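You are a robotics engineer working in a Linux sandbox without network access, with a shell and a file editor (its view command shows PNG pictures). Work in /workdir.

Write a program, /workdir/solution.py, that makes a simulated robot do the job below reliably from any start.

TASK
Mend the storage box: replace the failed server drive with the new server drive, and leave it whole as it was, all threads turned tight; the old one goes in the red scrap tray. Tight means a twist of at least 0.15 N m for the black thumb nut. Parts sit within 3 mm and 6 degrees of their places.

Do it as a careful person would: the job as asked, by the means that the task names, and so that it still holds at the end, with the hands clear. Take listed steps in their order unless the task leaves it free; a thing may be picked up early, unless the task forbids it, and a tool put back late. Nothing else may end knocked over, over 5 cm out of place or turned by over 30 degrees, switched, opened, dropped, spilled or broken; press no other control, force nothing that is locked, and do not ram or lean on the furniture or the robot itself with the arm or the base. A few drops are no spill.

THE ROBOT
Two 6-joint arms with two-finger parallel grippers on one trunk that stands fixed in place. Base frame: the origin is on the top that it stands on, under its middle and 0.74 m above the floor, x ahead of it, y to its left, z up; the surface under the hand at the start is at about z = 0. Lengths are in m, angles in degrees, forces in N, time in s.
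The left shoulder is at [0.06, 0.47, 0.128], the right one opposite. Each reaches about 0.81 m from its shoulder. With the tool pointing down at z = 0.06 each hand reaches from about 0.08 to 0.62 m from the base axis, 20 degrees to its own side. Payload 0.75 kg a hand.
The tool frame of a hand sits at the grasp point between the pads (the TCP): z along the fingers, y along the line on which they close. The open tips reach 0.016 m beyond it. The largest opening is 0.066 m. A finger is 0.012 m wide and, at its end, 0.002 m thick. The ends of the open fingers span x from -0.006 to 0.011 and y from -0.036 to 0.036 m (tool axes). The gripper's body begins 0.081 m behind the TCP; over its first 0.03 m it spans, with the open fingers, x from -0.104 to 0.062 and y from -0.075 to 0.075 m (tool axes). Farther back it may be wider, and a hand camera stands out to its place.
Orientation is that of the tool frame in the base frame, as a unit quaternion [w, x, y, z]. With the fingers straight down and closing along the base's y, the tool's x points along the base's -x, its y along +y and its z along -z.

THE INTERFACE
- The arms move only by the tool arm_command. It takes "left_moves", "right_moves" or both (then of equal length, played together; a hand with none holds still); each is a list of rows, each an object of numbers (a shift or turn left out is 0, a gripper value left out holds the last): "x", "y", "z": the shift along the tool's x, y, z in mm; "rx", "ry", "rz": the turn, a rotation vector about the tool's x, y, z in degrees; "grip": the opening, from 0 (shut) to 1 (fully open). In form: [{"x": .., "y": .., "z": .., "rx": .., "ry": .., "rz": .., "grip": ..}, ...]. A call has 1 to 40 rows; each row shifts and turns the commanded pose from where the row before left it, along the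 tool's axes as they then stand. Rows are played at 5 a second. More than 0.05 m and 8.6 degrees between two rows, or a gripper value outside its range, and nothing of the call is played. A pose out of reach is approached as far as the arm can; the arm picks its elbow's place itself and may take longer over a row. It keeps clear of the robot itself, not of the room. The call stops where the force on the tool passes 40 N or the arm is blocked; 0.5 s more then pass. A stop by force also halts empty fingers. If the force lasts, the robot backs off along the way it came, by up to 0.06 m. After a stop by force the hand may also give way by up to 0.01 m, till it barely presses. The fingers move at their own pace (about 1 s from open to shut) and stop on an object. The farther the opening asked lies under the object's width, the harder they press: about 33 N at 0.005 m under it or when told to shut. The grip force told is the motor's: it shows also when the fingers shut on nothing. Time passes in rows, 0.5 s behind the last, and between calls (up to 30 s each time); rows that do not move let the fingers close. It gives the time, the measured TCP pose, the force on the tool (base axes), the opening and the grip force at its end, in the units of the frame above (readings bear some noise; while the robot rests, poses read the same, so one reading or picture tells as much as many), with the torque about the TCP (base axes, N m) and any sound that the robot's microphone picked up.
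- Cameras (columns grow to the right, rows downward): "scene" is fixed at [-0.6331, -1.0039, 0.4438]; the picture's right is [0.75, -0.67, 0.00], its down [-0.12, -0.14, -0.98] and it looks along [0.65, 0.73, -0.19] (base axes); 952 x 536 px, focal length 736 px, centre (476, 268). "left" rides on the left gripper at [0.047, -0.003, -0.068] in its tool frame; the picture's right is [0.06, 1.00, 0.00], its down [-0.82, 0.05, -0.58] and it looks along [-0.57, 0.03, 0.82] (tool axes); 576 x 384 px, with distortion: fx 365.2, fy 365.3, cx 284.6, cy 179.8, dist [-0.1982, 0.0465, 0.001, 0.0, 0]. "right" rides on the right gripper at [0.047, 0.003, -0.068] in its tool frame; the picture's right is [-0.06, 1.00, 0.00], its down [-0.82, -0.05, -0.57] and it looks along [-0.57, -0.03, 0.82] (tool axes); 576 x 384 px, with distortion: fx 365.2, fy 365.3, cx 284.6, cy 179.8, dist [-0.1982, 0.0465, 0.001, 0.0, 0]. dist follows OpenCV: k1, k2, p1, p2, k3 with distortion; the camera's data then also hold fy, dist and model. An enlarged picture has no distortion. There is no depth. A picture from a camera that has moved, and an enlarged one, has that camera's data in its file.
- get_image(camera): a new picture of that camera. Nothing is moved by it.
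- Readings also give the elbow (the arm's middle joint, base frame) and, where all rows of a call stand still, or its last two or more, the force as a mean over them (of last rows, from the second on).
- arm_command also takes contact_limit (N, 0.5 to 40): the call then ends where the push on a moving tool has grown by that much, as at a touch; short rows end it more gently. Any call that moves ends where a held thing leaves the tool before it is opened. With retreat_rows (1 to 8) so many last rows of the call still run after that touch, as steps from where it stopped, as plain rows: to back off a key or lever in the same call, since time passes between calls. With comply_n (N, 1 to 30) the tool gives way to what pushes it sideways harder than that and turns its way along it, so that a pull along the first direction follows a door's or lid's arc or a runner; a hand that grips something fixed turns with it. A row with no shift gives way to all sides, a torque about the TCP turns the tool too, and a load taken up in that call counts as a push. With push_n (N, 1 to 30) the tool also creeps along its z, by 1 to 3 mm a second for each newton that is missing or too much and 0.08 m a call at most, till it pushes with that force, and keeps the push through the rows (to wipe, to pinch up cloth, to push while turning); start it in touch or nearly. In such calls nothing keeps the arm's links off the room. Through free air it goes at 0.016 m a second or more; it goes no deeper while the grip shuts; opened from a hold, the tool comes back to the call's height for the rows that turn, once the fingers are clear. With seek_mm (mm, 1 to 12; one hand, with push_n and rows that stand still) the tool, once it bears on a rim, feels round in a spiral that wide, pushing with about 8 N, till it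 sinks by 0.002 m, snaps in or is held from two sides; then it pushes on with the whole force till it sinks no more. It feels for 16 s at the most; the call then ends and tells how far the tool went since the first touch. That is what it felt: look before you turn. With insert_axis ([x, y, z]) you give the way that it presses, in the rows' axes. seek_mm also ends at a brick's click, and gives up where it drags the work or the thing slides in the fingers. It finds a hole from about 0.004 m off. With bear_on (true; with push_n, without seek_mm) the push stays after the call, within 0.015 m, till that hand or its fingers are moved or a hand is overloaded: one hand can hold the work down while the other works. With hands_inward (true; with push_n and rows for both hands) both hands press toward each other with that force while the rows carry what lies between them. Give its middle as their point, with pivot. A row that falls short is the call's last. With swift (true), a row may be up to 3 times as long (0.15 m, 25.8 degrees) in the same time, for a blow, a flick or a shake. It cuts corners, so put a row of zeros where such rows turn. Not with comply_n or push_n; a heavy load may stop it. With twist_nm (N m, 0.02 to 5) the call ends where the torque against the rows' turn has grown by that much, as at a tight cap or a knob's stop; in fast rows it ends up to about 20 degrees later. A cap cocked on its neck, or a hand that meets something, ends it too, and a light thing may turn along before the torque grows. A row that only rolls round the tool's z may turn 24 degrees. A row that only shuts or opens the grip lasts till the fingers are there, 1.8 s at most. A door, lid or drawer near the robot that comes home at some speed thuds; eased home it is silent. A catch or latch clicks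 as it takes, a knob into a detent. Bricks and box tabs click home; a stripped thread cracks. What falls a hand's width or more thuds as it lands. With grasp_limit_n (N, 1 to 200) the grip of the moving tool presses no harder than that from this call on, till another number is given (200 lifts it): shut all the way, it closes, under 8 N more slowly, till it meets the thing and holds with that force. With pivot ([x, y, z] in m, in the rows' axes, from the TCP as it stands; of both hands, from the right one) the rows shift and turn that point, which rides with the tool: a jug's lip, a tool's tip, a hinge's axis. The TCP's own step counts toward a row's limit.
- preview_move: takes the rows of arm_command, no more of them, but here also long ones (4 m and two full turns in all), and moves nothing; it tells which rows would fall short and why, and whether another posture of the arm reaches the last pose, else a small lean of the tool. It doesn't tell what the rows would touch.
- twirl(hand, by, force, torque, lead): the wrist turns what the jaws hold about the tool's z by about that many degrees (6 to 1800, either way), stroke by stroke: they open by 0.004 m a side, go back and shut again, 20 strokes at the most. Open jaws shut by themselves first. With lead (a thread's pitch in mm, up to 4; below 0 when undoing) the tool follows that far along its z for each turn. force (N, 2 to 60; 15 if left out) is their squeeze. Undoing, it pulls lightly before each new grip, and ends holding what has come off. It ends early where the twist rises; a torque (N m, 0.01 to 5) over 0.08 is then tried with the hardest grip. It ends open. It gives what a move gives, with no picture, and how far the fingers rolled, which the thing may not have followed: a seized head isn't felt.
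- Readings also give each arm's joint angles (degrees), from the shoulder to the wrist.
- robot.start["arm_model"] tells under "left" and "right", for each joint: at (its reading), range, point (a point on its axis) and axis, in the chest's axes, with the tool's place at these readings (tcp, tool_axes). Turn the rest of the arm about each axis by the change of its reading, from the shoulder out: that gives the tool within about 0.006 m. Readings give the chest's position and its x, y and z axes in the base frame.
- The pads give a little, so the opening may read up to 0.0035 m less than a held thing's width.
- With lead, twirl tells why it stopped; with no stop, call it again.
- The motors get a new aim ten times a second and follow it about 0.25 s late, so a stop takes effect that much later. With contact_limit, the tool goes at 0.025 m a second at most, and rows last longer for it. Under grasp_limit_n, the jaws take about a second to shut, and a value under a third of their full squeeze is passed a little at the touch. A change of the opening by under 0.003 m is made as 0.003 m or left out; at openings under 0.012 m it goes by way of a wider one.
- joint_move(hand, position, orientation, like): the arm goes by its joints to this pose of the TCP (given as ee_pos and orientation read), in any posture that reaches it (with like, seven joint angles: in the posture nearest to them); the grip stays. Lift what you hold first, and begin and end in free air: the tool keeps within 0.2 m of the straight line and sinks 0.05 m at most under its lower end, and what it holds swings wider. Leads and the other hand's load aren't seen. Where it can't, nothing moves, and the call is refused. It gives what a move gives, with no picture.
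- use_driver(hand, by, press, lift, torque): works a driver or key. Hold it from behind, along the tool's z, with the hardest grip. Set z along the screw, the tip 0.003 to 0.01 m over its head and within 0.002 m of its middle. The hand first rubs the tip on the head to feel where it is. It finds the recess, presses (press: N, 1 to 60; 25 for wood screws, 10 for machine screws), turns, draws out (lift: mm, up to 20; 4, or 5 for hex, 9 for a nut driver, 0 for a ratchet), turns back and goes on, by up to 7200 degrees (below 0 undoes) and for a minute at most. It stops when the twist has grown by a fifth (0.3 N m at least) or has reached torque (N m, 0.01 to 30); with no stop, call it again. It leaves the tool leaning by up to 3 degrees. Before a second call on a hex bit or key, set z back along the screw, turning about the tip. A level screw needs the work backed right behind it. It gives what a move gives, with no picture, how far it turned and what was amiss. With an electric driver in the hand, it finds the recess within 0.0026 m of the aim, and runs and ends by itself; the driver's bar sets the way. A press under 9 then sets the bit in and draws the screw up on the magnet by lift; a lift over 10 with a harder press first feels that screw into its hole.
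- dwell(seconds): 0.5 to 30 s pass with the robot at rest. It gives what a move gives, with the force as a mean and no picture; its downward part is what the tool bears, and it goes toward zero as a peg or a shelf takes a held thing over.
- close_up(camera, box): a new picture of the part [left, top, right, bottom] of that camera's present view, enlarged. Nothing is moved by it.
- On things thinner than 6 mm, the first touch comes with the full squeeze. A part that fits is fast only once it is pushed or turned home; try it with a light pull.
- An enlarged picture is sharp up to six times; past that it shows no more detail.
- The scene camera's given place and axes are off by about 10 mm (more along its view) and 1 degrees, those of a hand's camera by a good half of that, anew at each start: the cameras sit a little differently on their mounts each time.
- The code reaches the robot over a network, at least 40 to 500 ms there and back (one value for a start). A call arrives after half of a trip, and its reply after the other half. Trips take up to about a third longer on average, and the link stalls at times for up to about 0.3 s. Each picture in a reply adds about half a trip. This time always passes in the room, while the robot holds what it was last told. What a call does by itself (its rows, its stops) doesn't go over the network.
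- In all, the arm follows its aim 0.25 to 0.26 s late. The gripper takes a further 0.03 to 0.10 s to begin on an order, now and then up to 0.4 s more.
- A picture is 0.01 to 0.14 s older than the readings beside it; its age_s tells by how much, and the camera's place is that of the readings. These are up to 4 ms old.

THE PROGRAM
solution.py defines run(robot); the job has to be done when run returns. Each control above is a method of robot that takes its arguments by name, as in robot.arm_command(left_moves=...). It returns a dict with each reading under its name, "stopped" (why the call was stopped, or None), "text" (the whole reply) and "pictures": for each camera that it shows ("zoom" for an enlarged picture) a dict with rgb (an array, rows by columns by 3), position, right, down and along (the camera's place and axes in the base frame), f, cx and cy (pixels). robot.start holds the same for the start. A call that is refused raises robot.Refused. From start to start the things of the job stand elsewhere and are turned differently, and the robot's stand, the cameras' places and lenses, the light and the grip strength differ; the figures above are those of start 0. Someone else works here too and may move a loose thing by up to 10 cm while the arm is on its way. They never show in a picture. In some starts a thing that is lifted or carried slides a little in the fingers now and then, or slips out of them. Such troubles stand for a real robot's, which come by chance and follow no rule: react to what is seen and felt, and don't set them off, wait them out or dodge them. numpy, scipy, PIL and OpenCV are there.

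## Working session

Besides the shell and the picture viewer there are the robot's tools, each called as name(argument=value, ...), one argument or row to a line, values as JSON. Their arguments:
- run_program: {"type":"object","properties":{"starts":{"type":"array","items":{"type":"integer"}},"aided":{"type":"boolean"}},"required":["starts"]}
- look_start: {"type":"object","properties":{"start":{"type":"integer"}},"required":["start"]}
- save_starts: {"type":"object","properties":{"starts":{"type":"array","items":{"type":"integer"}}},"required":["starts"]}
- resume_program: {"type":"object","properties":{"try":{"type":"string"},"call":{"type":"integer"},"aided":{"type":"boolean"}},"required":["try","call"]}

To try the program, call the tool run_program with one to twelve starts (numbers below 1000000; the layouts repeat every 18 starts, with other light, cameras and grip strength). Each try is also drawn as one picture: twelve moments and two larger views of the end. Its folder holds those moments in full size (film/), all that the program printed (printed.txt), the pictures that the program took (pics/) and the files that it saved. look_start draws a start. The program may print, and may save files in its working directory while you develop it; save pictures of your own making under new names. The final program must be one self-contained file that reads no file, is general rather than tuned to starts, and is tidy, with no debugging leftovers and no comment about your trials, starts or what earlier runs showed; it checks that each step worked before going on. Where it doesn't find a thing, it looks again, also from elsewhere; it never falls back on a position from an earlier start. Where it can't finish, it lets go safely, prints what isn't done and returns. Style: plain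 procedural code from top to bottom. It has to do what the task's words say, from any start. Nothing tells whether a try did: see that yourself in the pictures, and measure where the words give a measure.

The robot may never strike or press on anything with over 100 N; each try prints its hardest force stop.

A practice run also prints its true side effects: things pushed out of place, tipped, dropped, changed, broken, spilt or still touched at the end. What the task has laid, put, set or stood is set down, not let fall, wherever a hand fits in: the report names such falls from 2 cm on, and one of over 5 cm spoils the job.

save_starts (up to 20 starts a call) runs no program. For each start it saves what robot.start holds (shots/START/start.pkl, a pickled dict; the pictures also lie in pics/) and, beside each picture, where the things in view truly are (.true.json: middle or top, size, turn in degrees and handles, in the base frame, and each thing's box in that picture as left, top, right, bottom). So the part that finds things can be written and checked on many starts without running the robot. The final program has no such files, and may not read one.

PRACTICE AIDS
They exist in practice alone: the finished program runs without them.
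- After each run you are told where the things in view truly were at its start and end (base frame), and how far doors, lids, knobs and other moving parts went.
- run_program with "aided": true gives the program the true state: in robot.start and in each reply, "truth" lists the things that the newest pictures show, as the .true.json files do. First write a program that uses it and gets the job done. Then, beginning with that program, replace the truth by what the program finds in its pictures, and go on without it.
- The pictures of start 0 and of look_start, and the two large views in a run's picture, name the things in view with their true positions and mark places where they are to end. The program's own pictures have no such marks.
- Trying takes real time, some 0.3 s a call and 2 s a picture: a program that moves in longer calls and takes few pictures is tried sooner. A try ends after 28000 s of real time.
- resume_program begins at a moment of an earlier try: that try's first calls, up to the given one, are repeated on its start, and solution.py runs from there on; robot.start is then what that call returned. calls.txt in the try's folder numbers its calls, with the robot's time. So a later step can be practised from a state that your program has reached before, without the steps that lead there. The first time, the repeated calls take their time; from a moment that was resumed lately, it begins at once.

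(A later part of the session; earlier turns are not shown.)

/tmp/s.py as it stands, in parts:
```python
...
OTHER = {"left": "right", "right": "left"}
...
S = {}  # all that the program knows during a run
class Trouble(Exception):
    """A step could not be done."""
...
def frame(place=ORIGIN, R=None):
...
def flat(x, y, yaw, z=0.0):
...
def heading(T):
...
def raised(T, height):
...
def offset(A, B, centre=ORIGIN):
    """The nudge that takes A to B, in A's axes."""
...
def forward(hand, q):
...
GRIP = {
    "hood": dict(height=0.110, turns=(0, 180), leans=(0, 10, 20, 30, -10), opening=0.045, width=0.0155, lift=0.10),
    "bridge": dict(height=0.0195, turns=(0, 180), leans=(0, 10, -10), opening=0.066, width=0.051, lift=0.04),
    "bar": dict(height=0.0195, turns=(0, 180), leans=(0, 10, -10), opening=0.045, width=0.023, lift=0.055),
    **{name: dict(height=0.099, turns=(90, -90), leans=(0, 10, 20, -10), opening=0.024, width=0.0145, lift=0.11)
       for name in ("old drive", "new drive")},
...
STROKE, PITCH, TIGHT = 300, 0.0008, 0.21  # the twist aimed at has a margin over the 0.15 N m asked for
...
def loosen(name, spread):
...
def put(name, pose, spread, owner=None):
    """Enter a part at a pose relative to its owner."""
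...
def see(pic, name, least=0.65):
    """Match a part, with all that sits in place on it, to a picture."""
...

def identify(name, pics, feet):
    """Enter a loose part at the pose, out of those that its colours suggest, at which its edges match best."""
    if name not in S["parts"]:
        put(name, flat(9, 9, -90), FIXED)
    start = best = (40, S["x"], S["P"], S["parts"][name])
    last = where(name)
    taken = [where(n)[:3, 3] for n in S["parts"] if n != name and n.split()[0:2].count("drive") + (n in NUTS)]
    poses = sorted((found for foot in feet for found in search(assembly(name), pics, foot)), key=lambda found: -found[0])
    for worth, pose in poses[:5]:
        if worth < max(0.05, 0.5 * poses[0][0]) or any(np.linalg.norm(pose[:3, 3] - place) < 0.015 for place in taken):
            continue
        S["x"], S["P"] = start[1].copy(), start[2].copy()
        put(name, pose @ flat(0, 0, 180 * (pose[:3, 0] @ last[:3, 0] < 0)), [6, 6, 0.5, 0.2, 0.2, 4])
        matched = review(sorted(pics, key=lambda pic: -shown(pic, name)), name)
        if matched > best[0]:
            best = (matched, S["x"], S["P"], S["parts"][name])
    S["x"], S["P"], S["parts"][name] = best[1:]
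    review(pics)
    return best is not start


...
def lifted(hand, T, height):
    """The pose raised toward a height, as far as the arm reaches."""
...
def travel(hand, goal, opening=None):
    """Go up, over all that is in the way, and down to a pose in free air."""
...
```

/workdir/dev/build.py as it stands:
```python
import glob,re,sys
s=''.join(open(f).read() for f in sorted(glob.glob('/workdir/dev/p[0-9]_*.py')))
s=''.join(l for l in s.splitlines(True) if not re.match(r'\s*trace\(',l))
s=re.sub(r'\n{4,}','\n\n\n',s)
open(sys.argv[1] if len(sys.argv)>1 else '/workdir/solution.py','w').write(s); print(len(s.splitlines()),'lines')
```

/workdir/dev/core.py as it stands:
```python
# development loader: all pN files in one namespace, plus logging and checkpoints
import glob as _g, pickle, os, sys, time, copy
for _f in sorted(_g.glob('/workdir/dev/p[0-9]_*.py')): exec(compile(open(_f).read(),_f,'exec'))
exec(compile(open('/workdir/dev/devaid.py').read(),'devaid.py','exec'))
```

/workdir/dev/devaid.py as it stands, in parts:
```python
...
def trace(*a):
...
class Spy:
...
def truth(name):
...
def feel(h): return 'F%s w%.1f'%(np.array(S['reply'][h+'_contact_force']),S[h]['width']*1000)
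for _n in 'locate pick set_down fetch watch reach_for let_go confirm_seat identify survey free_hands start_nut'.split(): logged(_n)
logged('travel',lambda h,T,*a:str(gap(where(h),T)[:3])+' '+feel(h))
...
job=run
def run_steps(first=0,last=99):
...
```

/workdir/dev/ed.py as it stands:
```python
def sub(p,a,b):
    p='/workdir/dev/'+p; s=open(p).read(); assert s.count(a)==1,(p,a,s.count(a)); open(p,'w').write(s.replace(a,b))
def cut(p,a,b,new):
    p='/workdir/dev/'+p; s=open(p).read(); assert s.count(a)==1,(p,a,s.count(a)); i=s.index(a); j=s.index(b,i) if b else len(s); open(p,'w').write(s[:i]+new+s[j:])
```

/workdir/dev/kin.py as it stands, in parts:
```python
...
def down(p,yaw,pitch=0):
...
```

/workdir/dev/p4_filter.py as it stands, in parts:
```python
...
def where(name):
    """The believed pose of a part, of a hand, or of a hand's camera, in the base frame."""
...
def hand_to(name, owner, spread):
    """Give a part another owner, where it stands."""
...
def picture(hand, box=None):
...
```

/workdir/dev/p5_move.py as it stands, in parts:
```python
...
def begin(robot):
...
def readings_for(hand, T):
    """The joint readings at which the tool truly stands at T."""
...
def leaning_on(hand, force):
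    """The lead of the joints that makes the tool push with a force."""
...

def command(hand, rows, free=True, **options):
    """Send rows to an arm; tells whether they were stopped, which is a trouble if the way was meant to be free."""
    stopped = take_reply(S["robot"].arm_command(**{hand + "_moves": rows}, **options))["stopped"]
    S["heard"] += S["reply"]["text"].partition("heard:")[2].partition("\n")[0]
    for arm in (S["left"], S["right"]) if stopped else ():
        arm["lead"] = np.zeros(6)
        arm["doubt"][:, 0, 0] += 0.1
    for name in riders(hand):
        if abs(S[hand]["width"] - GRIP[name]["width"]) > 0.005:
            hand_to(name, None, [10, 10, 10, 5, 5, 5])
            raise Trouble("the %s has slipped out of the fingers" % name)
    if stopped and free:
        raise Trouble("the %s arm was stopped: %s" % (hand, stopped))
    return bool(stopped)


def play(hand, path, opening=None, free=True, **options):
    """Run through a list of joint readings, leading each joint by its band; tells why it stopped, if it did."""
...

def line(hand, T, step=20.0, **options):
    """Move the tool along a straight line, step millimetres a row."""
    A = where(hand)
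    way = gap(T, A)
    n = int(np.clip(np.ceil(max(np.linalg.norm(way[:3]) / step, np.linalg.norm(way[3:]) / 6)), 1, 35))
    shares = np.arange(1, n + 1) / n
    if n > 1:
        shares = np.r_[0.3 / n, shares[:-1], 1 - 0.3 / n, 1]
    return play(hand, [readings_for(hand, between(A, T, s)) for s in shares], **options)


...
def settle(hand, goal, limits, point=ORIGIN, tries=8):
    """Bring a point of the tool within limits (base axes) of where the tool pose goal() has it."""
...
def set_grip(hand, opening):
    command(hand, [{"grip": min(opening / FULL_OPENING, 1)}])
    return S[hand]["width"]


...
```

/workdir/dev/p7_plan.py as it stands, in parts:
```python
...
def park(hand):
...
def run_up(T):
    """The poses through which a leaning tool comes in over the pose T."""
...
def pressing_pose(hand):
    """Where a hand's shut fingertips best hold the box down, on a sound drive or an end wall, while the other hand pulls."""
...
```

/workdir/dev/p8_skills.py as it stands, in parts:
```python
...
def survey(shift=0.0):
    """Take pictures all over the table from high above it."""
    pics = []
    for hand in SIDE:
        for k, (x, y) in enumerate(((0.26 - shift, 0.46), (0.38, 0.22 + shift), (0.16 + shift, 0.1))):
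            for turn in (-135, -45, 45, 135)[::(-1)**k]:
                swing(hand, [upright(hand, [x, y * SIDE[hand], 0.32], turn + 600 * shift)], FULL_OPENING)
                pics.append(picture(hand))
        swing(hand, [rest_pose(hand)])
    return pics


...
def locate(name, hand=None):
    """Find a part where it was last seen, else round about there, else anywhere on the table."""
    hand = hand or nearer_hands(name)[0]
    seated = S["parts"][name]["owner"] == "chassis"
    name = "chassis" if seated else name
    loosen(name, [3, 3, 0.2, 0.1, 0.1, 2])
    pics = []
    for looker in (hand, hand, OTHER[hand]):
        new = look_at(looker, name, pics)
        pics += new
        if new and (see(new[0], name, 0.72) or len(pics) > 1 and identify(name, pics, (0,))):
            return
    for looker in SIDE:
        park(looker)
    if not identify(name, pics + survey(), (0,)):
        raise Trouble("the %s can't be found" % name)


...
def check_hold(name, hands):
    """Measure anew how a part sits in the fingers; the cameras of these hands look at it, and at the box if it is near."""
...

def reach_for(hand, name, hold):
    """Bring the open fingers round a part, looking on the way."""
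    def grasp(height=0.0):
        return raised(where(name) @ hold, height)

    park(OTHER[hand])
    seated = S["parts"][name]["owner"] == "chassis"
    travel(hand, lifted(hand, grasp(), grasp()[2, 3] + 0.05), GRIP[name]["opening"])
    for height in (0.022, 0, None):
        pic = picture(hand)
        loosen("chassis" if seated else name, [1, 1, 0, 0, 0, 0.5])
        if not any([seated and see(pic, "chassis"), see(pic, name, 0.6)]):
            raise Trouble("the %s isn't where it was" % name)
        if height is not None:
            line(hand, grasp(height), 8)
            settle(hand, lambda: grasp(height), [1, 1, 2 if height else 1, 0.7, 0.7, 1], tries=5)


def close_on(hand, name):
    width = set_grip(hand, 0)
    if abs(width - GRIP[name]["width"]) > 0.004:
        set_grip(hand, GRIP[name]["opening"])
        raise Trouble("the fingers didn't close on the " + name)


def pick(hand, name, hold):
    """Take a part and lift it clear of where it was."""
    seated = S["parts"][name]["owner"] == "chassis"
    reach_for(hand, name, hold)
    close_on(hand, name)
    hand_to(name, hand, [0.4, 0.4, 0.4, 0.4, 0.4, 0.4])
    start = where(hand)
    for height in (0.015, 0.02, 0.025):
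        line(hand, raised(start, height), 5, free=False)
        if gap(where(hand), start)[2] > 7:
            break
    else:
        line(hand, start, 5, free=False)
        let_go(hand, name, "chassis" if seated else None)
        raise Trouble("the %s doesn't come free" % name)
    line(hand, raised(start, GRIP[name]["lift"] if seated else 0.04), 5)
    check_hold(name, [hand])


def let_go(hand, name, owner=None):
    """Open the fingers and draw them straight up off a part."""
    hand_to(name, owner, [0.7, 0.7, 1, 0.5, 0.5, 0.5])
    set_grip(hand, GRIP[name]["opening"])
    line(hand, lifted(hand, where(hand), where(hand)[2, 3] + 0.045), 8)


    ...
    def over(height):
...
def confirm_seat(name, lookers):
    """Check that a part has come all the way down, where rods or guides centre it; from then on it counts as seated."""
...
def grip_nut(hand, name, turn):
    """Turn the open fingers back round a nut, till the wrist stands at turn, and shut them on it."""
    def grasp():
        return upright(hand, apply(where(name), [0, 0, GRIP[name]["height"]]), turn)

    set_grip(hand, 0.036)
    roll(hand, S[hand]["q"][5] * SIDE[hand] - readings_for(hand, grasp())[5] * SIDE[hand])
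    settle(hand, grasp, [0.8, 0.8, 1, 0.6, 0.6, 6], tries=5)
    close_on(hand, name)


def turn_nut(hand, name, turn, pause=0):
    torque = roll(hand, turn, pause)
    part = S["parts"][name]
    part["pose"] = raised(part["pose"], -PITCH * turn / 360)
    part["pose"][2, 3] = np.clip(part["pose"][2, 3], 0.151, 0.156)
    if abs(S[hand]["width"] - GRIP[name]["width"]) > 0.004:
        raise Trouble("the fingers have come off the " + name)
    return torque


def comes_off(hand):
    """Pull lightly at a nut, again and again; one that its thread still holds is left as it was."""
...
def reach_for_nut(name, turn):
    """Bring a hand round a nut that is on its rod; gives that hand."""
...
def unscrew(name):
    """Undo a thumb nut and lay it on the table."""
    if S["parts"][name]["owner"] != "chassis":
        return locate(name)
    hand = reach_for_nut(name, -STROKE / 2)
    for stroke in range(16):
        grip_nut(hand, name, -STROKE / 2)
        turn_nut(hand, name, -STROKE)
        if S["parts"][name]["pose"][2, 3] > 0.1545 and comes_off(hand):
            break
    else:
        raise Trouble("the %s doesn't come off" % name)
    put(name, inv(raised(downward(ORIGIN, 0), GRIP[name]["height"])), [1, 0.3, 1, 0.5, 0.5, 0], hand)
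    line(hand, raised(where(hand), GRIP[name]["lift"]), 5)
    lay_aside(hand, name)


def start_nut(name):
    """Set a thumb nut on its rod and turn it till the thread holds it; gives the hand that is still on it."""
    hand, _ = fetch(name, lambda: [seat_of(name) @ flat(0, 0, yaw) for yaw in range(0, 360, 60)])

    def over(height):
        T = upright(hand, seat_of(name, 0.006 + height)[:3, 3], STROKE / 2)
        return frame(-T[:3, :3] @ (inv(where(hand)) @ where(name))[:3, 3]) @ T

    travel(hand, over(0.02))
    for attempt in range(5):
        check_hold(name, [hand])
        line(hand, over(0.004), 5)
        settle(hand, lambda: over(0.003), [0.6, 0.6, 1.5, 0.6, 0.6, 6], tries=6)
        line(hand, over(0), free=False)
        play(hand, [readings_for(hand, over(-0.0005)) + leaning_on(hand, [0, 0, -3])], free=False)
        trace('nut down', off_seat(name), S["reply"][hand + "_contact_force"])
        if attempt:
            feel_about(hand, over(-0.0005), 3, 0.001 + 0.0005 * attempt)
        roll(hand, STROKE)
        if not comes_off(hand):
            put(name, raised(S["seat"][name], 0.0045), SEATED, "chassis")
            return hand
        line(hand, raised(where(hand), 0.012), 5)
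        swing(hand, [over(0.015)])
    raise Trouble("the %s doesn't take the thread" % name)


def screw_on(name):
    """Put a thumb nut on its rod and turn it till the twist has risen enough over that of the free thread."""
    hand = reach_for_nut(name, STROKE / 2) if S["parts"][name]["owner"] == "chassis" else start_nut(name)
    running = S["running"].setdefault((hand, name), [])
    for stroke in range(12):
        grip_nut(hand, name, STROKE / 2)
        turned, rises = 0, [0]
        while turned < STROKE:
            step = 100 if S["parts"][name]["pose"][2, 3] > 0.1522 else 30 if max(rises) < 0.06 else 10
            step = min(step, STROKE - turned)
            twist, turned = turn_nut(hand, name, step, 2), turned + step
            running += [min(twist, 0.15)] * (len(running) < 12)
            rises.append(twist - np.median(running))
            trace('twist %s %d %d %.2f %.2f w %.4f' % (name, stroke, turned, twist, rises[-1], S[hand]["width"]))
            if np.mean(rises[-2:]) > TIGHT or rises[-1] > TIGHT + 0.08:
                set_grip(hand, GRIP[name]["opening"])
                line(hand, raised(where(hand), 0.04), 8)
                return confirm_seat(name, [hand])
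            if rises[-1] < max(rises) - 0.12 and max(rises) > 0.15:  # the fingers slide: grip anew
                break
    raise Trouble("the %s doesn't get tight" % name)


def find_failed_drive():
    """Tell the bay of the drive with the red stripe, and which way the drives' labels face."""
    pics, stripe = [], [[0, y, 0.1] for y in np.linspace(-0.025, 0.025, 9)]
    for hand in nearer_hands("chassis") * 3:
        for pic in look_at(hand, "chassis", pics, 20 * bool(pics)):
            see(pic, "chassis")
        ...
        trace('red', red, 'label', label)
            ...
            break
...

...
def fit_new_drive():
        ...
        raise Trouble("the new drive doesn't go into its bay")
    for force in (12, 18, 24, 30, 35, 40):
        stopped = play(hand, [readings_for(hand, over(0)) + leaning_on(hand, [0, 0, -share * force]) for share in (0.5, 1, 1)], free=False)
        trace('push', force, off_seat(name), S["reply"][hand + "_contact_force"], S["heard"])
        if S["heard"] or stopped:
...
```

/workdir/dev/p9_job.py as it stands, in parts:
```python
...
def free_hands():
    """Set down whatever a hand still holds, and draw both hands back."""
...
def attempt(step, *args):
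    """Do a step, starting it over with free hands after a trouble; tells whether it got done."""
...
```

```bash
cd /workdir; grep -B3 -A3 "heard: pop" runs/037_start20/trace.txt | cut -c1-200; grep -l "hardest at 43" runs/03*/trace.txt; grep -h " twist " runs/03[67]*/trace.txt | awk '{ if ($7<0.08) print $9}' | sort | uniq -c | tr '\n' ' '; echo; for r in runs/037_*; do echo $r $(grep -h -A2 "close_on .* old drive" $r/trace.txt | grep -m1 -o "\-> None \[.*"); done
```

```text
   = line right (209 -154 133 y-147 t19) -> None [ -4.1  -5.  -14.3] F[  0.    1.2 -15.8] w15.0 #405
    [406 arm_command] stops so far: 1, the hardest at 43 N
   = line right (209 -154 138 y-147 t19) -> None [ -4.1  -5.5 -16.4] F[  0.8   2.7 -17.3] w14.7 #406
    [407 arm_command] heard: pop | stops so far: 1, the hardest at 43 N
   = line right (209 -154 223 y-147 t19) -> None [-1.1  0.3 -1.3] F[ 0.6  1.  -1.8] w14.4 #407
    pic 91 r old drive 0.58 n104 [-1.6  3.3 -2.8 -4.7 -0.1  1.2] REJECTED
    pic 91 r old drive 0.94 n168 [ -1.4  13.6 -10.   -1.3  -0.    0.3] 
runs/037_start20/trace.txt
      2 0.0180       2 0.0184       1 0.0186       1 0.0190       1 0.0191       1 0.0194       1 0.0198       1 0.0203       1 0.0207      20 0.0211      46 0.0212      13 0.0213      34 0.0214      23 0.0215      17 0.0216       2 0.0217      13 0.0218       5 0.0220      26 0.0221       6 0.0222      24 0.0223      46 0.0224      14 0.0225      45 0.0226      27 0.0227      47 0.0228       3 0.0229 
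runs/037_start11 -> None [-2.4 -7.7 -9.9] F[-2. -2.5 -6.4] w14.6 #327
runs/037_start12 -> None [-0. 0.1 -2.9] F[ 0.1 1. -3.5] w14.6 #342
runs/037_start13 -> None [-2.7 2.6 -7.3] F[-2.2 5. -3.5] w14.4 #345
runs/037_start14 -> None [-0.4 -1.1 -4. ] F[ 0.3 -0.1 -1.9] w14.6 #353
runs/037_start15 -> None [-1.9 1.7 -5. ] F[-0.8 0.9 -1.9] w14.6 #353
runs/037_start16 -> None [-0.2 -0.3 -2.3] F[-0.2 2.6 -2.5] w14.5 #333
runs/037_start17 -> None [-3. 3.8 -6.6] F[-1.7 3.1 -4.1] w14.4 #333
runs/037_start20 -> None [ -2.9 -7.2 -14.8] F[ 0.7 1.4 -17. ] w14.6 #332
runs/037_start6 -> None [-0.2 -1. -2.9] F[ 0.3 -2.8 0. ] w14.6 #338
runs/037_start9 -> None [-0.1 1. -1. ] F[ 0.7 2.8 -0.2] w14.6 #361
```

```bash
cd /workdir/dev; export OMP_NUM_THREADS=1 OPENBLAS_NUM_THREADS=1; python3 - <<'EOF'
from ed import *
sub('p5_move.py','''def line(hand, T, step=20.0, **options):''','''def lean(hand, q, force):
    """Go over, bit by bit, to pushing upward with a force from the joint readings q."""
    aims = np.linspace(S[hand]["q"] + S[hand]["lead"], q + leaning_on(hand, [0, 0, force]), 4)
    return play(hand, aims[1:], free=False)


def line(hand, T, step=20.0, **options):''')
cut('p8_skills.py','def pick(hand, name, hold):','def let_go(','''def pull(hand, name, start, forces):
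    """Pull a part straight up from the tool pose start, harder and harder; tells whether it came along."""
    q = readings_for(hand, start)
    for force in forces:
        S["heard"], free_rise = "", gap(forward(hand, q + leaning_on(hand, [0, 0, force])), forward(hand, q))[2]
        stopped, rise = lean(hand, q, force), gap(where(hand), start)[2]
        trace('pull', force, gap(where(hand), start), 'of %.0f' % free_rise, S["reply"][hand + "_contact_force"], S[hand]["width"])
        if not holding(hand, name):
            return False
        if S["heard"] or rise > 0.6 * free_rise:
            lean(hand, readings_for(hand, raised(start, rise / 1000)), 0)
            return True
        if stopped:
            break
    lean(hand, q, 0)
    return False


def hold_down(hand, T):
    """Lean on the box with the shut fingertips, at the tool pose T in the box's frame."""
    for k in range(3):
        (line if k else travel)(hand, run_up(where("chassis") @ T)[k], opening=0)
        see(picture(hand), "chassis", 0.6)
    settle(hand, lambda: run_up(where("chassis") @ T)[-1], [1.5, 1.5, 4, 2, 2, 2], tries=4)
    line(hand, raised(where("chassis") @ T, -0.004), 3, free=False, contact_limit=6)
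    lean(hand, S[hand]["q"], -30)
    trace('held down', offset(where("chassis") @ T, where(hand)), S["reply"][hand + "_contact_force"])


def unplug(hand, name):
    """Pull a drive off its plug; if that takes more than the box weighs, the other hand holds the box down."""
    start, held, other = where(hand), inv(where(hand)) @ where(name), OTHER[hand]
    free = pull(hand, name, start, (10, 14, 18))
    T = None if free or not holding(hand, name) else pressing_pose(other)
    if T is not None:
        hold_down(other, inv(where("chassis")) @ T)
        free = pull(hand, name, start, (24, 29, 34, 39, 44))
        lean(other, S[other]["q"], 0)
        for pose in run_up(T)[::-2]:
            line(other, pose, 10, free=False)
        park(other)
    if not free:
        S["barred"] = [(hand, name, "chassis")] * (T is None and holding(hand, name))
        set_grip(hand, GRIP[name]["opening"])
        line(hand, raised(where(hand), 0.04), 8)
        raise Trouble("the %s doesn't come free" % name)
    put(name, held, [1, 0.3, 1, 0.4, 1, 0.4], hand)


def pick(hand, name, hold):
    """Take a part and lift it clear of where it was."""
    seated = S["parts"][name]["owner"] == "chassis"
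    reach_for(hand, name, hold)
    close_on(hand, name)
    start = where(hand)
    if seated and "drive" in name:
        unplug(hand, name)
    else:
        hand_to(name, hand, [0.4, 0.4, 0.4, 0.4, 0.4, 0.4])
    line(hand, raised(start, GRIP[name]["lift"] if seated else 0.04), 5)
    check_hold(name, [hand])


''')
sub('p8_skills.py','''    width = set_grip(hand, 0)
    if abs(width - GRIP[name]["width"]) > 0.004:
''','''    set_grip(hand, 0)
    if not holding(hand, name):
''')
sub('p8_skills.py','''    if abs(S[hand]["width"] - GRIP[name]["width"]) > 0.004:
        raise Trouble("the fingers have come off the " + name)
    return torque''','''    return torque''')
sub('p5_move.py','''        if abs(S[hand]["width"] - GRIP[name]["width"]) > 0.005:
''','''        if not holding(hand, name):
''')
sub('p5_move.py','''def command(hand, rows''','''def holding(hand, name):
    return abs(S[hand]["width"] - GRIP[name]["width"]) < 0.004


def command(hand, rows''')
sub('p5_move.py','''    command(hand, [{"grip": min(opening / FULL_OPENING, 1)}])
    return S[hand]["width"]''','''    command(hand, [{"grip": min(opening / FULL_OPENING, 1)}])''')
sub('p8_skills.py','''        stopped = play(hand, [readings_for(hand, over(0)) + leaning_on(hand, [0, 0, -share * force]) for share in (0.5, 1, 1)], free=False)
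''','''        stopped = lean(hand, readings_for(hand, over(0)), -force)
''')
sub('p8_skills.py','''    for force in (12, 18, 24, 30, 35, 40):''','''    for force in (12, 18, 24, 30, 35, 40, 45):''')
sub('p8_skills.py','''    line(hand, over(0), free=False)
    let_go(hand, name, "chassis")
    confirm_seat(name, lookers)
    if not snapped''','''    lean(hand, readings_for(hand, over(0)), 0)
    let_go(hand, name, "chassis")
    confirm_seat(name, lookers)
    if not snapped''')
EOF
grep -n "lean" p*.py | grep -v leaning_on | cut -c1-150
```

```text
p1_geom.py:91:def downward(place, yaw, lean=0.0):
p1_geom.py:92:    """A tool pose with the camera looking toward yaw; lean swings the wrist back to the camera's side."""
p1_geom.py:93:    return frame(place, rot([0, 0, yaw]) @ rot([0, -lean, 0]) @ np.diag([-1, 1, -1]))
p2_model.py:95:# How each part is taken: the grasp point's height over its foot, the tool's turns and leans, how far aside of the middle
p2_model.py:98:    "hood": dict(height=0.103, turns=(0, 180), leans=(0, 10, 20, 30, -10), aside=0, opening=0.045, width=0.0155, lift=0.10),
p2_model.py:99:    "bridge": dict(height=0.0195, turns=(0, 180), leans=(0, 10, -10), aside=0.026, opening=0.066, width=0.051, lift=0.04),
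p2_model.py:100:    "bar": dict(height=0.0185, turns=(0, 180), leans=(0, 10, -10), aside=0.06, opening=0.04, width=0.023, lift=0.055),
p2_model.py:101:    **{name: dict(height=0.096, turns=(90, -90), leans=(0, 10, 20, 30, -10), aside=0, opening=0.024, width=0.0145, lift=0.11)
p2_model.py:103:    **{name: dict(height=0.0195, turns=range(0, 360, 30), leans=(0,), aside=0, opening=0.04, width=0.022, lift=0.02)
p5_move.py:118:def lean(hand, q, force):
p7_plan.py:99:def viewpoints(hand, target, distance, leans):
p7_plan.py:102:    for yaw, lean, farther in itertools.product(range(0, 360, 20), leans, (0, 0.07)):
p7_plan.py:103:        T = downward(ORIGIN, yaw, lean)
p7_plan.py:119:    leans, shifts = ((0, 15, -15, 30, -30), (0, grip["aside"], -grip["aside"])) if spare else (grip["leans"], (0,))
p7_plan.py:120:    return [(downward([shift, 0, grip["height"] - PAD], turn, lean) @ frame([0, 0, -PAD]), abs(lean) / 4 + 100 * abs(shift))
p7_plan.py:121:            for shift in set(shifts) for lean in leans for turn in grip["turns"]]
p7_plan.py:200:    """The poses through which a leaning tool comes in over the pose T."""
p7_plan.py:213:    for (x, z, tip, leans, yaws), y in itertools.product(ledges, (-0.024, 0, 0.024)):
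p7_plan.py:215:        for yaw, lean, turn in itertools.product(yaws, leans, range(0, 360, 90)):
p7_plan.py:216:            T = where("chassis") @ downward([x, y, z], yaw, lean) @ flat(0, 0, turn) @ frame([-0.003, 0, -tip])
p7_plan.py:225:                    trace('press', 'lev %.2f free %.3f reach %.0f yaw %d lean %d turn %d x %d y %d' % (leverage, free, reach, yaw, lean
p8_skills.py:144:        stopped, rise = lean(hand, q, force), gap(where(hand), start)[2]
p8_skills.py:149:            lean(hand, readings_for(hand, raised(start, rise / 1000)), 0)
p8_skills.py:153:    lean(hand, q, 0)
p8_skills.py:164:    lean(hand, S[hand]["q"], -30)
p8_skills.py:176:        lean(other, S[other]["q"], 0)
p8_skills.py:254:    path = [readings_for(hand, T), readings_for(hand, T) + lean]
p8_skills.py:257:        path.append(readings_for(hand, frame(width * shift) @ T) + lean)
p8_skills.py:491:        stopped = lean(hand, readings_for(hand, over(0)), -force)
p8_skills.py:496:    lean(hand, readings_for(hand, over(0)), 0)
```

```bash
cd /workdir/dev; export OMP_NUM_THREADS=1 OPENBLAS_NUM_THREADS=1; sed -i -E 's/\blean\((hand|other), /bear(\1, /' p5_move.py p8_skills.py; python3 - <<'EOF'
from ed import *
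cut('p8_skills.py','def reach_for(hand, name, hold):','def close_on(','''def glance(hand, name, least):
    """Tell whether a part shows right under the hand, and refine its place."""
    pic, seated = picture(hand), S["parts"][name]["owner"] == "chassis"
    loosen("chassis" if seated else name, [1, 1, 0, 0, 0, 0.5])
    return any([seated and see(pic, "chassis"), see(pic, name, least)])


def reach_for(hand, name, hold):
    """Bring the open fingers round a part, looking on the way; close by, the hand's shadow hides some of its edges."""
    def grasp(height=0.0):
        return raised(where(name) @ hold, height)

    park(OTHER[hand])
    travel(hand, lifted(hand, grasp(), grasp()[2, 3] + 0.05), GRIP[name]["opening"])
    for height, least in ((0.022, 0.55), (0, 0.48), (None, 0.4)):
        if not glance(hand, name, least):
            raise Trouble("the %s isn't where it was" % name)
        if height is not None:
            line(hand, grasp(height), 8)
            settle(hand, lambda: grasp(height), [1, 1, 2 if height else 1, 0.7, 0.7, 1], tries=5)


''')
sub('p8_skills.py','''till the wrist stands at turn, and shut them on it."""''','''till the wrist stands at turn, centre them on it and shut them."""''')
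sub('p8_skills.py','''    settle(hand, grasp, [0.8, 0.8, 1, 0.6, 0.6, 6], tries=5)
''','''    glance(hand, name, 0.5)
    settle(hand, grasp, [0.8, 0.8, 1, 0.6, 0.6, 6], tries=5)
''')
sub('p8_skills.py','''> 0.1545 and comes_off(hand):''','''> 0.1545 and holding(hand, name) and comes_off(hand):''')
cut('p8_skills.py','''    running = S["running"].setdefault((hand, name), [])''','def find_failed_drive','''    running, enough = S["running"].setdefault((hand, name), []), TIGHT
    for _ in range(16):
        grip_nut(hand, name, STROKE / 2)
        turned, rises = 0, [0]
        while turned < STROKE:
            step = 10 if max(rises) > 0.07 else 100 if S["parts"][name]["pose"][2, 3] > 0.1522 else 30
            step = min(step, STROKE - turned)
            twist, turned = turn_nut(hand, name, step, 2), turned + step
            running += [min(twist, 0.15)] * (len(running) < 12)
            rises.append(twist - np.median(running))
            trace('twist %s %d %d %.2f %.2f w %.4f' % (name, _, turned, twist, rises[-1], S[hand]["width"]))
            if np.mean(rises[-2:]) > enough or rises[-1] > enough + 0.08:
                set_grip(hand, GRIP[name]["opening"])
                line(hand, raised(where(hand), 0.04), 8)
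                return confirm_seat(name, [hand])
            if S[hand]["width"] < 0.0207 or max(rises) > max(0.15, rises[-1] + 0.12):  # the fingers slide: grip anew
                enough = max(enough - 0.01, 0.18)
                break
    raise Trouble("the %s doesn't get tight" % name)


''')
sub('p8_skills.py','''    for stroke in range(16):
        grip_nut(hand, name, -STROKE / 2)''','''    for _ in range(16):
        grip_nut(hand, name, -STROKE / 2)''')
sub('p5_move.py','''            hand_to(name, None, [10, 10, 10, 5, 5, 5])
''','''            put(name, flat(*where(name)[:2, 3], heading(where(name))), [10, 10, 0.5, 0.2, 0.2, 5])
''')
sub('p8_skills.py','''    pics = []
    for looker in (hand, hand, OTHER[hand]):''','''    pics, feet = [], (0, 0.004) if "drive" in name else (0,)
    for looker in (hand, hand, OTHER[hand]):''')
sub('p8_skills.py','identify(name, pics, (0,))','identify(name, pics, feet)')
sub('p8_skills.py','identify(name, pics + survey(), (0,))','identify(name, pics + survey(), feet)')
sub('devaid.py',"'locate pick set_down","'locate pick unplug hold_down set_down")
EOF
grep -n "bear(" p*.py | cut -c1-120; python3 build.py /tmp/s.py && python3 -c "import ast;ast.parse(open('/tmp/s.py').read())"; grep -h "close_on" ../runs/03[67]*/trace.txt | awk '{print $4,$5,$(NF-1)}' | sed 's/ -> / /' | grep -v nut | sort | uniq -c | awk '{printf "%s:%s %s; ",$2,$NF,$1}'; cat ../solution.py
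```

```text
p5_move.py:118:def bear(hand, q, force):
p8_skills.py:148:        stopped, rise = bear(hand, q, force), gap(where(hand), start)[2]
p8_skills.py:153:            bear(hand, readings_for(hand, raised(start, rise / 1000)), 0)
p8_skills.py:157:    bear(hand, q, 0)
p8_skills.py:168:    bear(hand, S[hand]["q"], -30)
p8_skills.py:180:        bear(other, S[other]["q"], 0)
p8_skills.py:497:        stopped = bear(hand, readings_for(hand, over(0)), -force)
p8_skills.py:502:    bear(hand, readings_for(hand, over(0)), 0)
1752 lines
bar:w22.9 3; bar:w23.0 19; bar:w23.1 4; bar:w23.2 1; bar:w23.3 1; bridge:w49.0 5; bridge:w49.1 14; bridge:w49.2 9; bridge:w49.3 1; hood:w13.3 1; hood:w13.5 1; hood:w13.6 3; hood:w13.7 4; hood:w13.8 1; hood:w13.9 4; hood:w14.0 2; hood:w15.5 9; hood:w15.6 6; new:w14.4 3; new:w14.5 2; new:w14.6 12; old:w14.4 3; old:w14.5 2; old:w14.6 16; old:w14.7 1; old:w15.4 1; import sys; sys.path.insert(0,'/workdir/dev')
from core import *
def run(robot):
    job(Spy(robot))
```

```bash
cd /workdir/dev; python3 - <<'EOF'
from ed import *
sub('p2_model.py','width=0.0155','width=0.0147'); sub('p2_model.py','width=0.051','width=0.05')
EOF
cat > snap.sh <<'EOF'
#!/bin/bash
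# freezes the dev code and points solution.py at it; $1 = extra python line(s) put into run()
D=/workdir/snaps/$(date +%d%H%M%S); mkdir -p $D; cp /workdir/dev/p[0-9]_*.py /workdir/dev/devaid.py $D/
sed "s#/workdir/dev/#$D/#g" /workdir/dev/core.py > $D/core.py
cat > /workdir/solution.py <<EOT
import sys; sys.path.insert(0,'$D')
from core import *
import core
def run(robot):
    ${1:-job(Spy(robot))}
EOT
echo $D
EOF
chmod +x snap.sh; ./snap.sh
```

```text
/workdir/snaps/29051704
```

run_program(
  starts=[20,9,11,15,16,12],
  aided=true,
)

```text
start 20: the program ran to its end; ended at 1498 s after 748 calls; force stops 0; side effects: none; picture: runs/039_start20/film.png
truly, at the start (base frame, m): storage box chassis middle [0.211, -0.114, 0.079], turned -58.0 degrees; storage box hood middle [0.211, -0.114, 0.125], turned -58.0 degrees; new server drive middle [0.208, -0.345, 0.054], turned -90.0 degrees; black thumb nut middle [0.163, -0.038, 0.158], turned -58.0 degrees; black thumb nut middle [0.259, -0.19, 0.158], turned -58.0 degrees; scrap tray top [0.243, 0.145, 0.004], turned -90.0 degrees; leaflet middle [0.574, -0.297, 0.133], turned -111.0 degrees
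truly, at the end (base frame, m): storage box chassis middle [0.209, -0.116, 0.079], turned -57.0 degrees; storage box hood middle [0.209, -0.117, 0.125], turned -57.0 degrees; black thumb nut middle [0.161, -0.04, 0.158], turned 12.0 degrees; black thumb nut middle [0.258, -0.191, 0.158], turned -153.0 degrees; failed server drive middle [0.209, 0.127, 0.054], turned 0.0 degrees; leaflet middle [0.574, -0.297, 0.133], turned -111.0 degrees; red scrap tray middle [0.243, 0.145, 0.018], turned -90.0 degrees
The box is mended.

start 9: the program ran to its end; ended at 1482 s after 741 calls; force stops 0; side effects: none; picture: runs/039_start9/film.png
truly, at the start (base frame, m): storage box chassis middle [0.216, -0.059, 0.079], turned -107.0 degrees; storage box hood middle [0.216, -0.059, 0.125], turned -107.0 degrees; new server drive middle [0.158, -0.295, 0.054], turned -90.0 degrees; black thumb nut middle [0.243, 0.027, 0.158], turned -107.0 degrees; black thumb nut middle [0.19, -0.145, 0.158], turned -107.0 degrees; scrap tray top [0.193, 0.195, 0.004], turned -90.0 degrees; leaflet middle [0.606, -0.254, 0.133], turned -89.0 degrees; red scrap tray middle [0.193, 0.195, 0.018], turned -90.0 degrees
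truly, at the end (base frame, m): storage box chassis middle [0.216, -0.059, 0.079], turned -107.0 degrees; storage box hood middle [0.216, -0.059, 0.125], turned -107.0 degrees; black thumb nut middle [0.243, 0.027, 0.158], turned -66.0 degrees; black thumb nut middle [0.19, -0.145, 0.159], turned -161.0 degrees; failed server drive middle [0.158, 0.175, 0.054], turned 0.0 degrees; scrap tray top [0.193, 0.195, 0.004], turned -90.0 degrees; red scrap tray middle [0.193, 0.195, 0.018], turned -90.0 degrees
The box is mended.

start 11: the program ran to its end; ended at 1419 s after 733 calls; force stops 0; side effects: none; picture: runs/039_start11/film.png
truly, at the start (base frame, m): storage box chassis middle [0.153, -0.178, 0.079], turned -48.0 degrees; storage box hood middle [0.153, -0.178, 0.125], turned -48.0 degrees; new server drive middle [0.158, -0.345, 0.054], turned -90.0 degrees; black thumb nut middle [0.092, -0.112, 0.158], turned -48.0 degrees; black thumb nut middle [0.213, -0.245, 0.158], turned -48.0 degrees; scrap tray top [0.193, 0.145, 0.004], turned -90.0 degrees; leaflet middle [0.544, -0.352, 0.133], turned -104.0 degrees
truly, at the end (base frame, m): storage box chassis middle [0.151, -0.181, 0.079], turned -48.0 degrees; storage box hood middle [0.15, -0.182, 0.125], turned -48.0 degrees; black thumb nut middle [0.091, -0.114, 0.158], turned -4.0 degrees; black thumb nut middle [0.21, -0.248, 0.159], turned -104.0 degrees; failed server drive middle [0.157, 0.127, 0.054], turned -1.0 degrees; leaflet middle [0.544, -0.352, 0.133], turned -104.0 degrees; red scrap tray middle [0.193, 0.145, 0.018], turned -90.0 degrees
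step 12 #439 Trouble: the bridge isn't where it was
The box is mended.

start 15: the program ran to its end; ended at 1424 s after 760 calls; force stops 0; side effects: none; picture: runs/039_start15/film.png
truly, at the start (base frame, m): storage box chassis middle [0.224, -0.052, 0.079], turned -116.0 degrees; storage box hood middle [0.224, -0.052, 0.125], turned -116.0 degrees; new server drive middle [0.258, -0.245, 0.054], turned -90.0 degrees; black thumb nut middle [0.263, 0.029, 0.158], turned -116.0 degrees; black thumb nut middle [0.185, -0.133, 0.158], turned -116.0 degrees; scrap tray top [0.293, 0.245, 0.004], turned -90.0 degrees; red scrap tray middle [0.293, 0.245, 0.018], turned -90.0 degrees; leaflet middle [0.538, -0.4, 0.133], turned -104.0 degrees
truly, at the end (base frame, m): storage box chassis middle [0.223, -0.05, 0.079], turned -115.0 degrees; storage box hood middle [0.222, -0.05, 0.125], turned -115.0 degrees; black thumb nut middle [0.26, 0.031, 0.158], turned -66.0 degrees; black thumb nut middle [0.185, -0.132, 0.158], turned 131.0 degrees; failed server drive middle [0.294, 0.243, 0.054], turned -90.0 degrees; scrap tray top [0.293, 0.245, 0.004], turned -90.0 degrees; leaflet middle [0.538, -0.4, 0.133], turned -104.0 degrees; red scrap tray middle [0.293, 0.245, 0.018], turned -90.0 degrees
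The box is mended.

start 16: the program ran to its end; ended at 1490 s after 767 calls; force stops 0; side effects: none; picture: runs/039_start16/film.png
truly, at the start (base frame, m): storage box chassis middle [0.276, -0.109, 0.079], turned -123.0 degrees; storage box hood middle [0.276, -0.109, 0.125], turned -123.0 degrees; new server drive middle [0.208, -0.345, 0.054], turned -90.0 degrees; black thumb nut middle [0.325, -0.033, 0.158], turned -123.0 degrees; black thumb nut middle [0.227, -0.185, 0.158], turned -123.0 degrees; scrap tray top [0.243, 0.145, 0.004], turned -90.0 degrees; leaflet middle [0.589, -0.359, 0.133], turned -84.0 degrees
truly, at the end (base frame, m): storage box chassis middle [0.276, -0.11, 0.079], turned -123.0 degrees; storage box hood middle [0.275, -0.109, 0.125], turned -123.0 degrees; black thumb nut middle [0.325, -0.034, 0.158], turned -104.0 degrees; black thumb nut middle [0.228, -0.185, 0.159], turned 177.0 degrees; failed server drive middle [0.208, 0.125, 0.054], turned 0.0 degrees; scrap tray top [0.243, 0.145, 0.004], turned -90.0 degrees; leaflet middle [0.589, -0.359, 0.133], turned -84.0 degrees; red scrap tray middle [0.243, 0.145, 0.018], turned -90.0 degrees
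step 15 #655 Trouble: the right nut isn't where it was
The box is mended.

start 12: the program ran to its end; ended at 1540 s after 768 calls; force stops 0; side effects: none; picture: runs/039_start12/film.png
truly, at the start (base frame, m): storage box chassis middle [0.183, -0.048, 0.079], turned -67.0 degrees; storage box hood middle [0.183, -0.048, 0.125], turned -67.0 degrees; new server drive middle [0.258, -0.245, 0.054], turned -90.0 degrees; black thumb nut middle [0.148, 0.035, 0.158], turned -67.0 degrees; black thumb nut middle [0.218, -0.131, 0.158], turned -67.0 degrees; scrap tray top [0.293, 0.245, 0.004], turned -90.0 degrees; red scrap tray middle [0.293, 0.245, 0.018], turned -90.0 degrees; leaflet middle [0.509, -0.315, 0.133], turned -98.0 degrees
truly, at the end (base frame, m): storage box chassis middle [0.182, -0.048, 0.079], turned -67.0 degrees; storage box hood middle [0.182, -0.048, 0.125], turned -67.0 degrees; black thumb nut middle [0.147, 0.035, 0.158], turned -20.0 degrees; black thumb nut middle [0.217, -0.131, 0.159], turned -162.0 degrees; failed server drive middle [0.299, 0.245, 0.054], turned -90.0 degrees; scrap tray top [0.293, 0.245, 0.004], turned -90.0 degrees; leaflet middle [0.509, -0.315, 0.133], turned -98.0 degrees; red scrap tray middle [0.293, 0.245, 0.018], turned -90.0 degrees
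step 4 #260 Trouble: the right arm falls short
The box is mended.
```

```bash
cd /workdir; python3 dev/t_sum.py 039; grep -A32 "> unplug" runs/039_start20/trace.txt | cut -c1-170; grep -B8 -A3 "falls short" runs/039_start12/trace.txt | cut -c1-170
```

```text
039_start11 feels {} push ['30'] tw ['6:260:0.17 6:270:0.22 6:280:0.30', '5:270:0.18 5:280:0.21 5:290:0.25']
      s12 the bridge isn't where it was
039_start12 feels {} push ['24'] tw ['6:280:-0.10 6:290:0.17 6:300:0.26', '5:300:0.19 6:30:0.23 6:40:0.27']
      s4 the right arm falls short
039_start15 feels {15: 1} push ['18'] tw ['6:250:0.12 6:260:0.23 6:270:0.29', '5:300:0.20 6:30:0.23 6:40:0.22']
039_start16 feels {13: 2} push ['30'] tw ['6:240:0.18 6:250:0.20 6:260:0.25', '5:290:0.17 5:300:0.24 6:30:0.30']
      s15 the right nut isn't where it was
039_start20 feels {} push ['18'] tw ['6:240:0.19 6:250:0.14 6:260:0.30', '5:300:0.21 6:30:0.25 6:40:0.28']
039_start9 feels {15: 1} push ['12'] tw ['6:250:0.18 6:260:0.19 6:270:0.28', '5:260:0.18 5:270:0.21 5:280:0.23']
   > unplug right old drive #338
    pull 10 [-0.2 -0.1 -0.  -0.  -0.  -0.1] of 11 [0.1, 0.2, -11.6] 0.0146
    pull 14 [-0.3 -0.1 -0.  -0.1 -0.  -0. ] of 16 [0.8, -0.3, -15.2] 0.0146
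    pull 18 [-0.3 -0.1 -0.  -0.2 -0.   0.1] of 20 [0.3, -1.3, -17.5] 0.0146
    press lev 0.98 free 0.006 reach 25 yaw 270 lean 60 turn 0 x -54 y 0
    press lev 0.98 free 0.011 reach 25 yaw 270 lean 60 turn 180 x -54 y 0
    press lev 0.98 free 0.013 reach 37 yaw 285 lean 60 turn 0 x -54 y 0
    press lev 0.98 free 0.015 reach 37 yaw 285 lean 60 turn 180 x -54 y 0
    press lev 0.98 free 0.023 reach 5 yaw 300 lean 60 turn 90 x -54 y 0
    press lev 0.98 free 0.017 reach 37 yaw 300 lean 60 turn 270 x -54 y 0
    press lev 0.98 free 0.021 reach 22 yaw 270 lean 60 turn 180 x -54 y 24
    press lev 0.98 free 0.023 reach 37 yaw 285 lean 60 turn 0 x -54 y 24
    press lev 0.98 free 0.025 reach 37 yaw 285 lean 60 turn 180 x -54 y 24
    press lev 0.98 free 0.026 reach 40 yaw 300 lean 60 turn 180 x -54 y 24
    press lev 0.98 free 0.028 reach 23 yaw 315 lean 60 turn 180 x -54 y 24
    > hold_down left (-65 35 121 y-45 t60) #342
     = travel left (230 64 196 y-103 t60) -> None [ 3.2  2.  -7.7] F[ 0.4 -0.5  0.2] w0.0 #343
     pic 91 l chassis 0.66 n150 [ 1.3 -0.7  0.6  0.2 -0.3  0.6] 
     = line left (217 13 166 y-102 t60) -> None [ 1.3 -0.6 -0.1] F[ 0.7 -0.6 -0.2] w0.0 #345
     pic 92 l chassis 0.82 n338 [ 0.3  0.2 -0.3  0.4  0.1  0.1] 
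     = line left (207 -38 136 y-102 t60) -> None [ 1.3  0.2 -1.6] F[-0.8  0.1  0.6] w0.0 #347
     pic 93 l chassis 0.82 n387 [-0.2  0.7 -0.4  0.2  0.1  0. ] 
     = settle left . -> 0.5937 [ 0.9 -0.2 -1.2  0.1 -0.2 -0.1] #348
      [349 STOPPED] stopped in row 9 (left hand): the force on the tool changed by as much as was asked; the commanded pose now lies on the row's line, as far along as th
      [349 arm_command] stopped in row 9 (left hand): the force on the tool changed by as much as was asked; the commanded pose now lies on the row's line, as far along a
     = line left (207 -38 117 y-102 t60) -> stopped in row 9 (left hand): the force on the tool changed by as much as was asked; the commanded pose now lies on the row's 
     held down [ 4.2 -1.2 -1.9  0.2  0.6 -0.1] [0.3, -1.6, 30.5]
    [351 arm_command] heard: pop
    pull 24 [ 0.6  0.6  6.9  0.5 -0.6  0.3] of 27 [-4.3, -5.7, -12.1] 0.0146
    = line left (208 -38 136 y-103 t60) -> None [-1.3  1.6 -3.7] F[-0.5  0.7 -1.3] w0.0 #354
    = line left (230 64 196 y-103 t60) -> None [-1.6  0.1 -0.7] F[ 2.  -2.7 -0.2] w0.0 #355
    = travel left (260 460 320 y177 t0) -> None [-0.3  1.3 -0.7] F[ 1.3 -0.7  0.9] w65.8 #356
   = line right (220 -128 222 y-148 t20) -> None [-1.9 -2.  -5.5] F[-1.1 -1.9 -4.1] w14.6 #357
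  pic 62 r right nut 0.95 n59 [ 0.3  0.2  1.6 -0.  -0.1 -0. ] 
 TRUTH step chassis[4 2 0] hood[ 4  2 -1] tray[ 0  1 -1] new drive[4 2 0] left nut[-1  6  0] right nut[7 2 0]
 CHECKPOINT call 258
 ==== STEP 4 taking off the hood #258 t512
 > fetch hood . #258
  = choose_grasp hood (187 -46 68 y-67 t0) -> right (0 0 103 y180 t0) (187 -46 68 y-67 t0)  #258
  > locate hood right #258
    = line right (288 -678 286 y-180 t0) -> None [-0.2 -1.3 -2.4] F[ 0.2 -0.7  0.4] w39.7 #259
 TROUBLE the right arm falls short
 TRUTH trouble chassis[4 2 0] hood[ 4  2 -1] tray[ 0  1 -1] new drive[4 2 0] left nut[-1  6  0] right nut[7 2 0]
 > free_hands #261
  = travel right (260 -460 320 y-177 t0) -> None [ 1.  -2.6 -1.4] F[-1.3  0.5 -0.4] w65.7 #262
```

View /workdir/runs/039_start20/film.png

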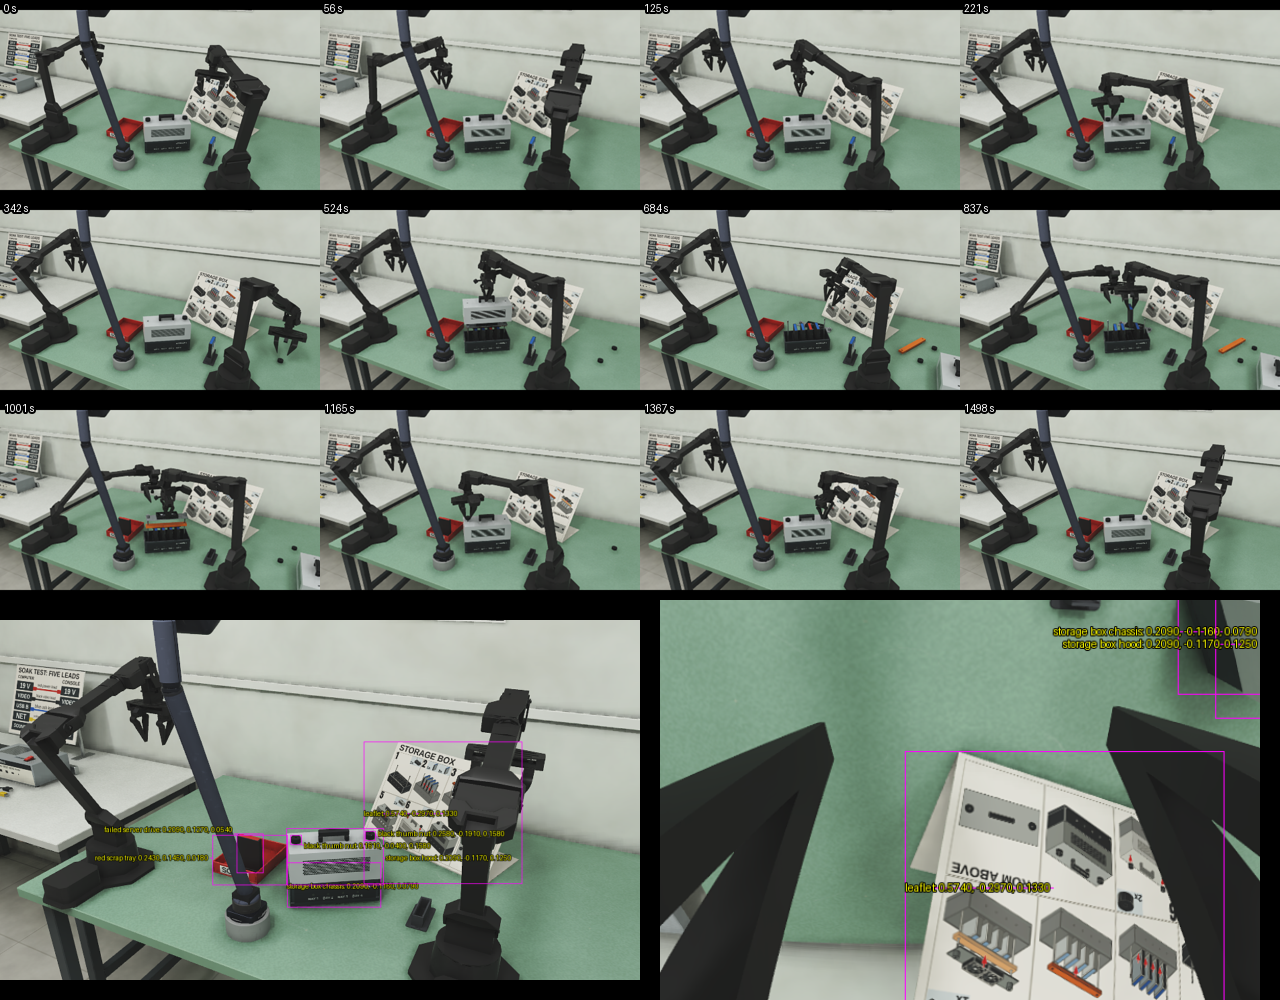

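```bash
cd /workdir/dev; cat >> devaid.py <<'EOF'
def nuts_true(tag):
    S['robot'].get_image(camera='scene')
    print(tag,[(t['name'][-8:],t['centre'],t.get('turn'),t.get('yaw'),t['tilt']) for t in truth('thumb')+truth('hood')])
def exp_nuts(robot):
    begin(Spy(robot)); run_steps(0,2); nuts_true('start'); print(truth('thumb')[0])
    for n in NUTS: attempt(screw_on,n); nuts_true('tightened original '+n)
    for n in NUTS: attempt(unscrew,n)
    for n in NUTS[::-1]: attempt(screw_on,n); nuts_true('refitted '+n)
    for n in NUTS:
        h=reach_for_nut(n,0); grip_nut(h,n,0); r=[]
        for k in range(14): r.append(round(float(turn_nut(h,n,-10,2)),2))
        print('undo',n,r); set_grip(h,0.04); line(h,raised(where(h),0.04),8); nuts_true('undone')
    free_hands()
EOF
./snap.sh "exp_nuts(robot)"
```

```text
/workdir/snaps/29054644
```

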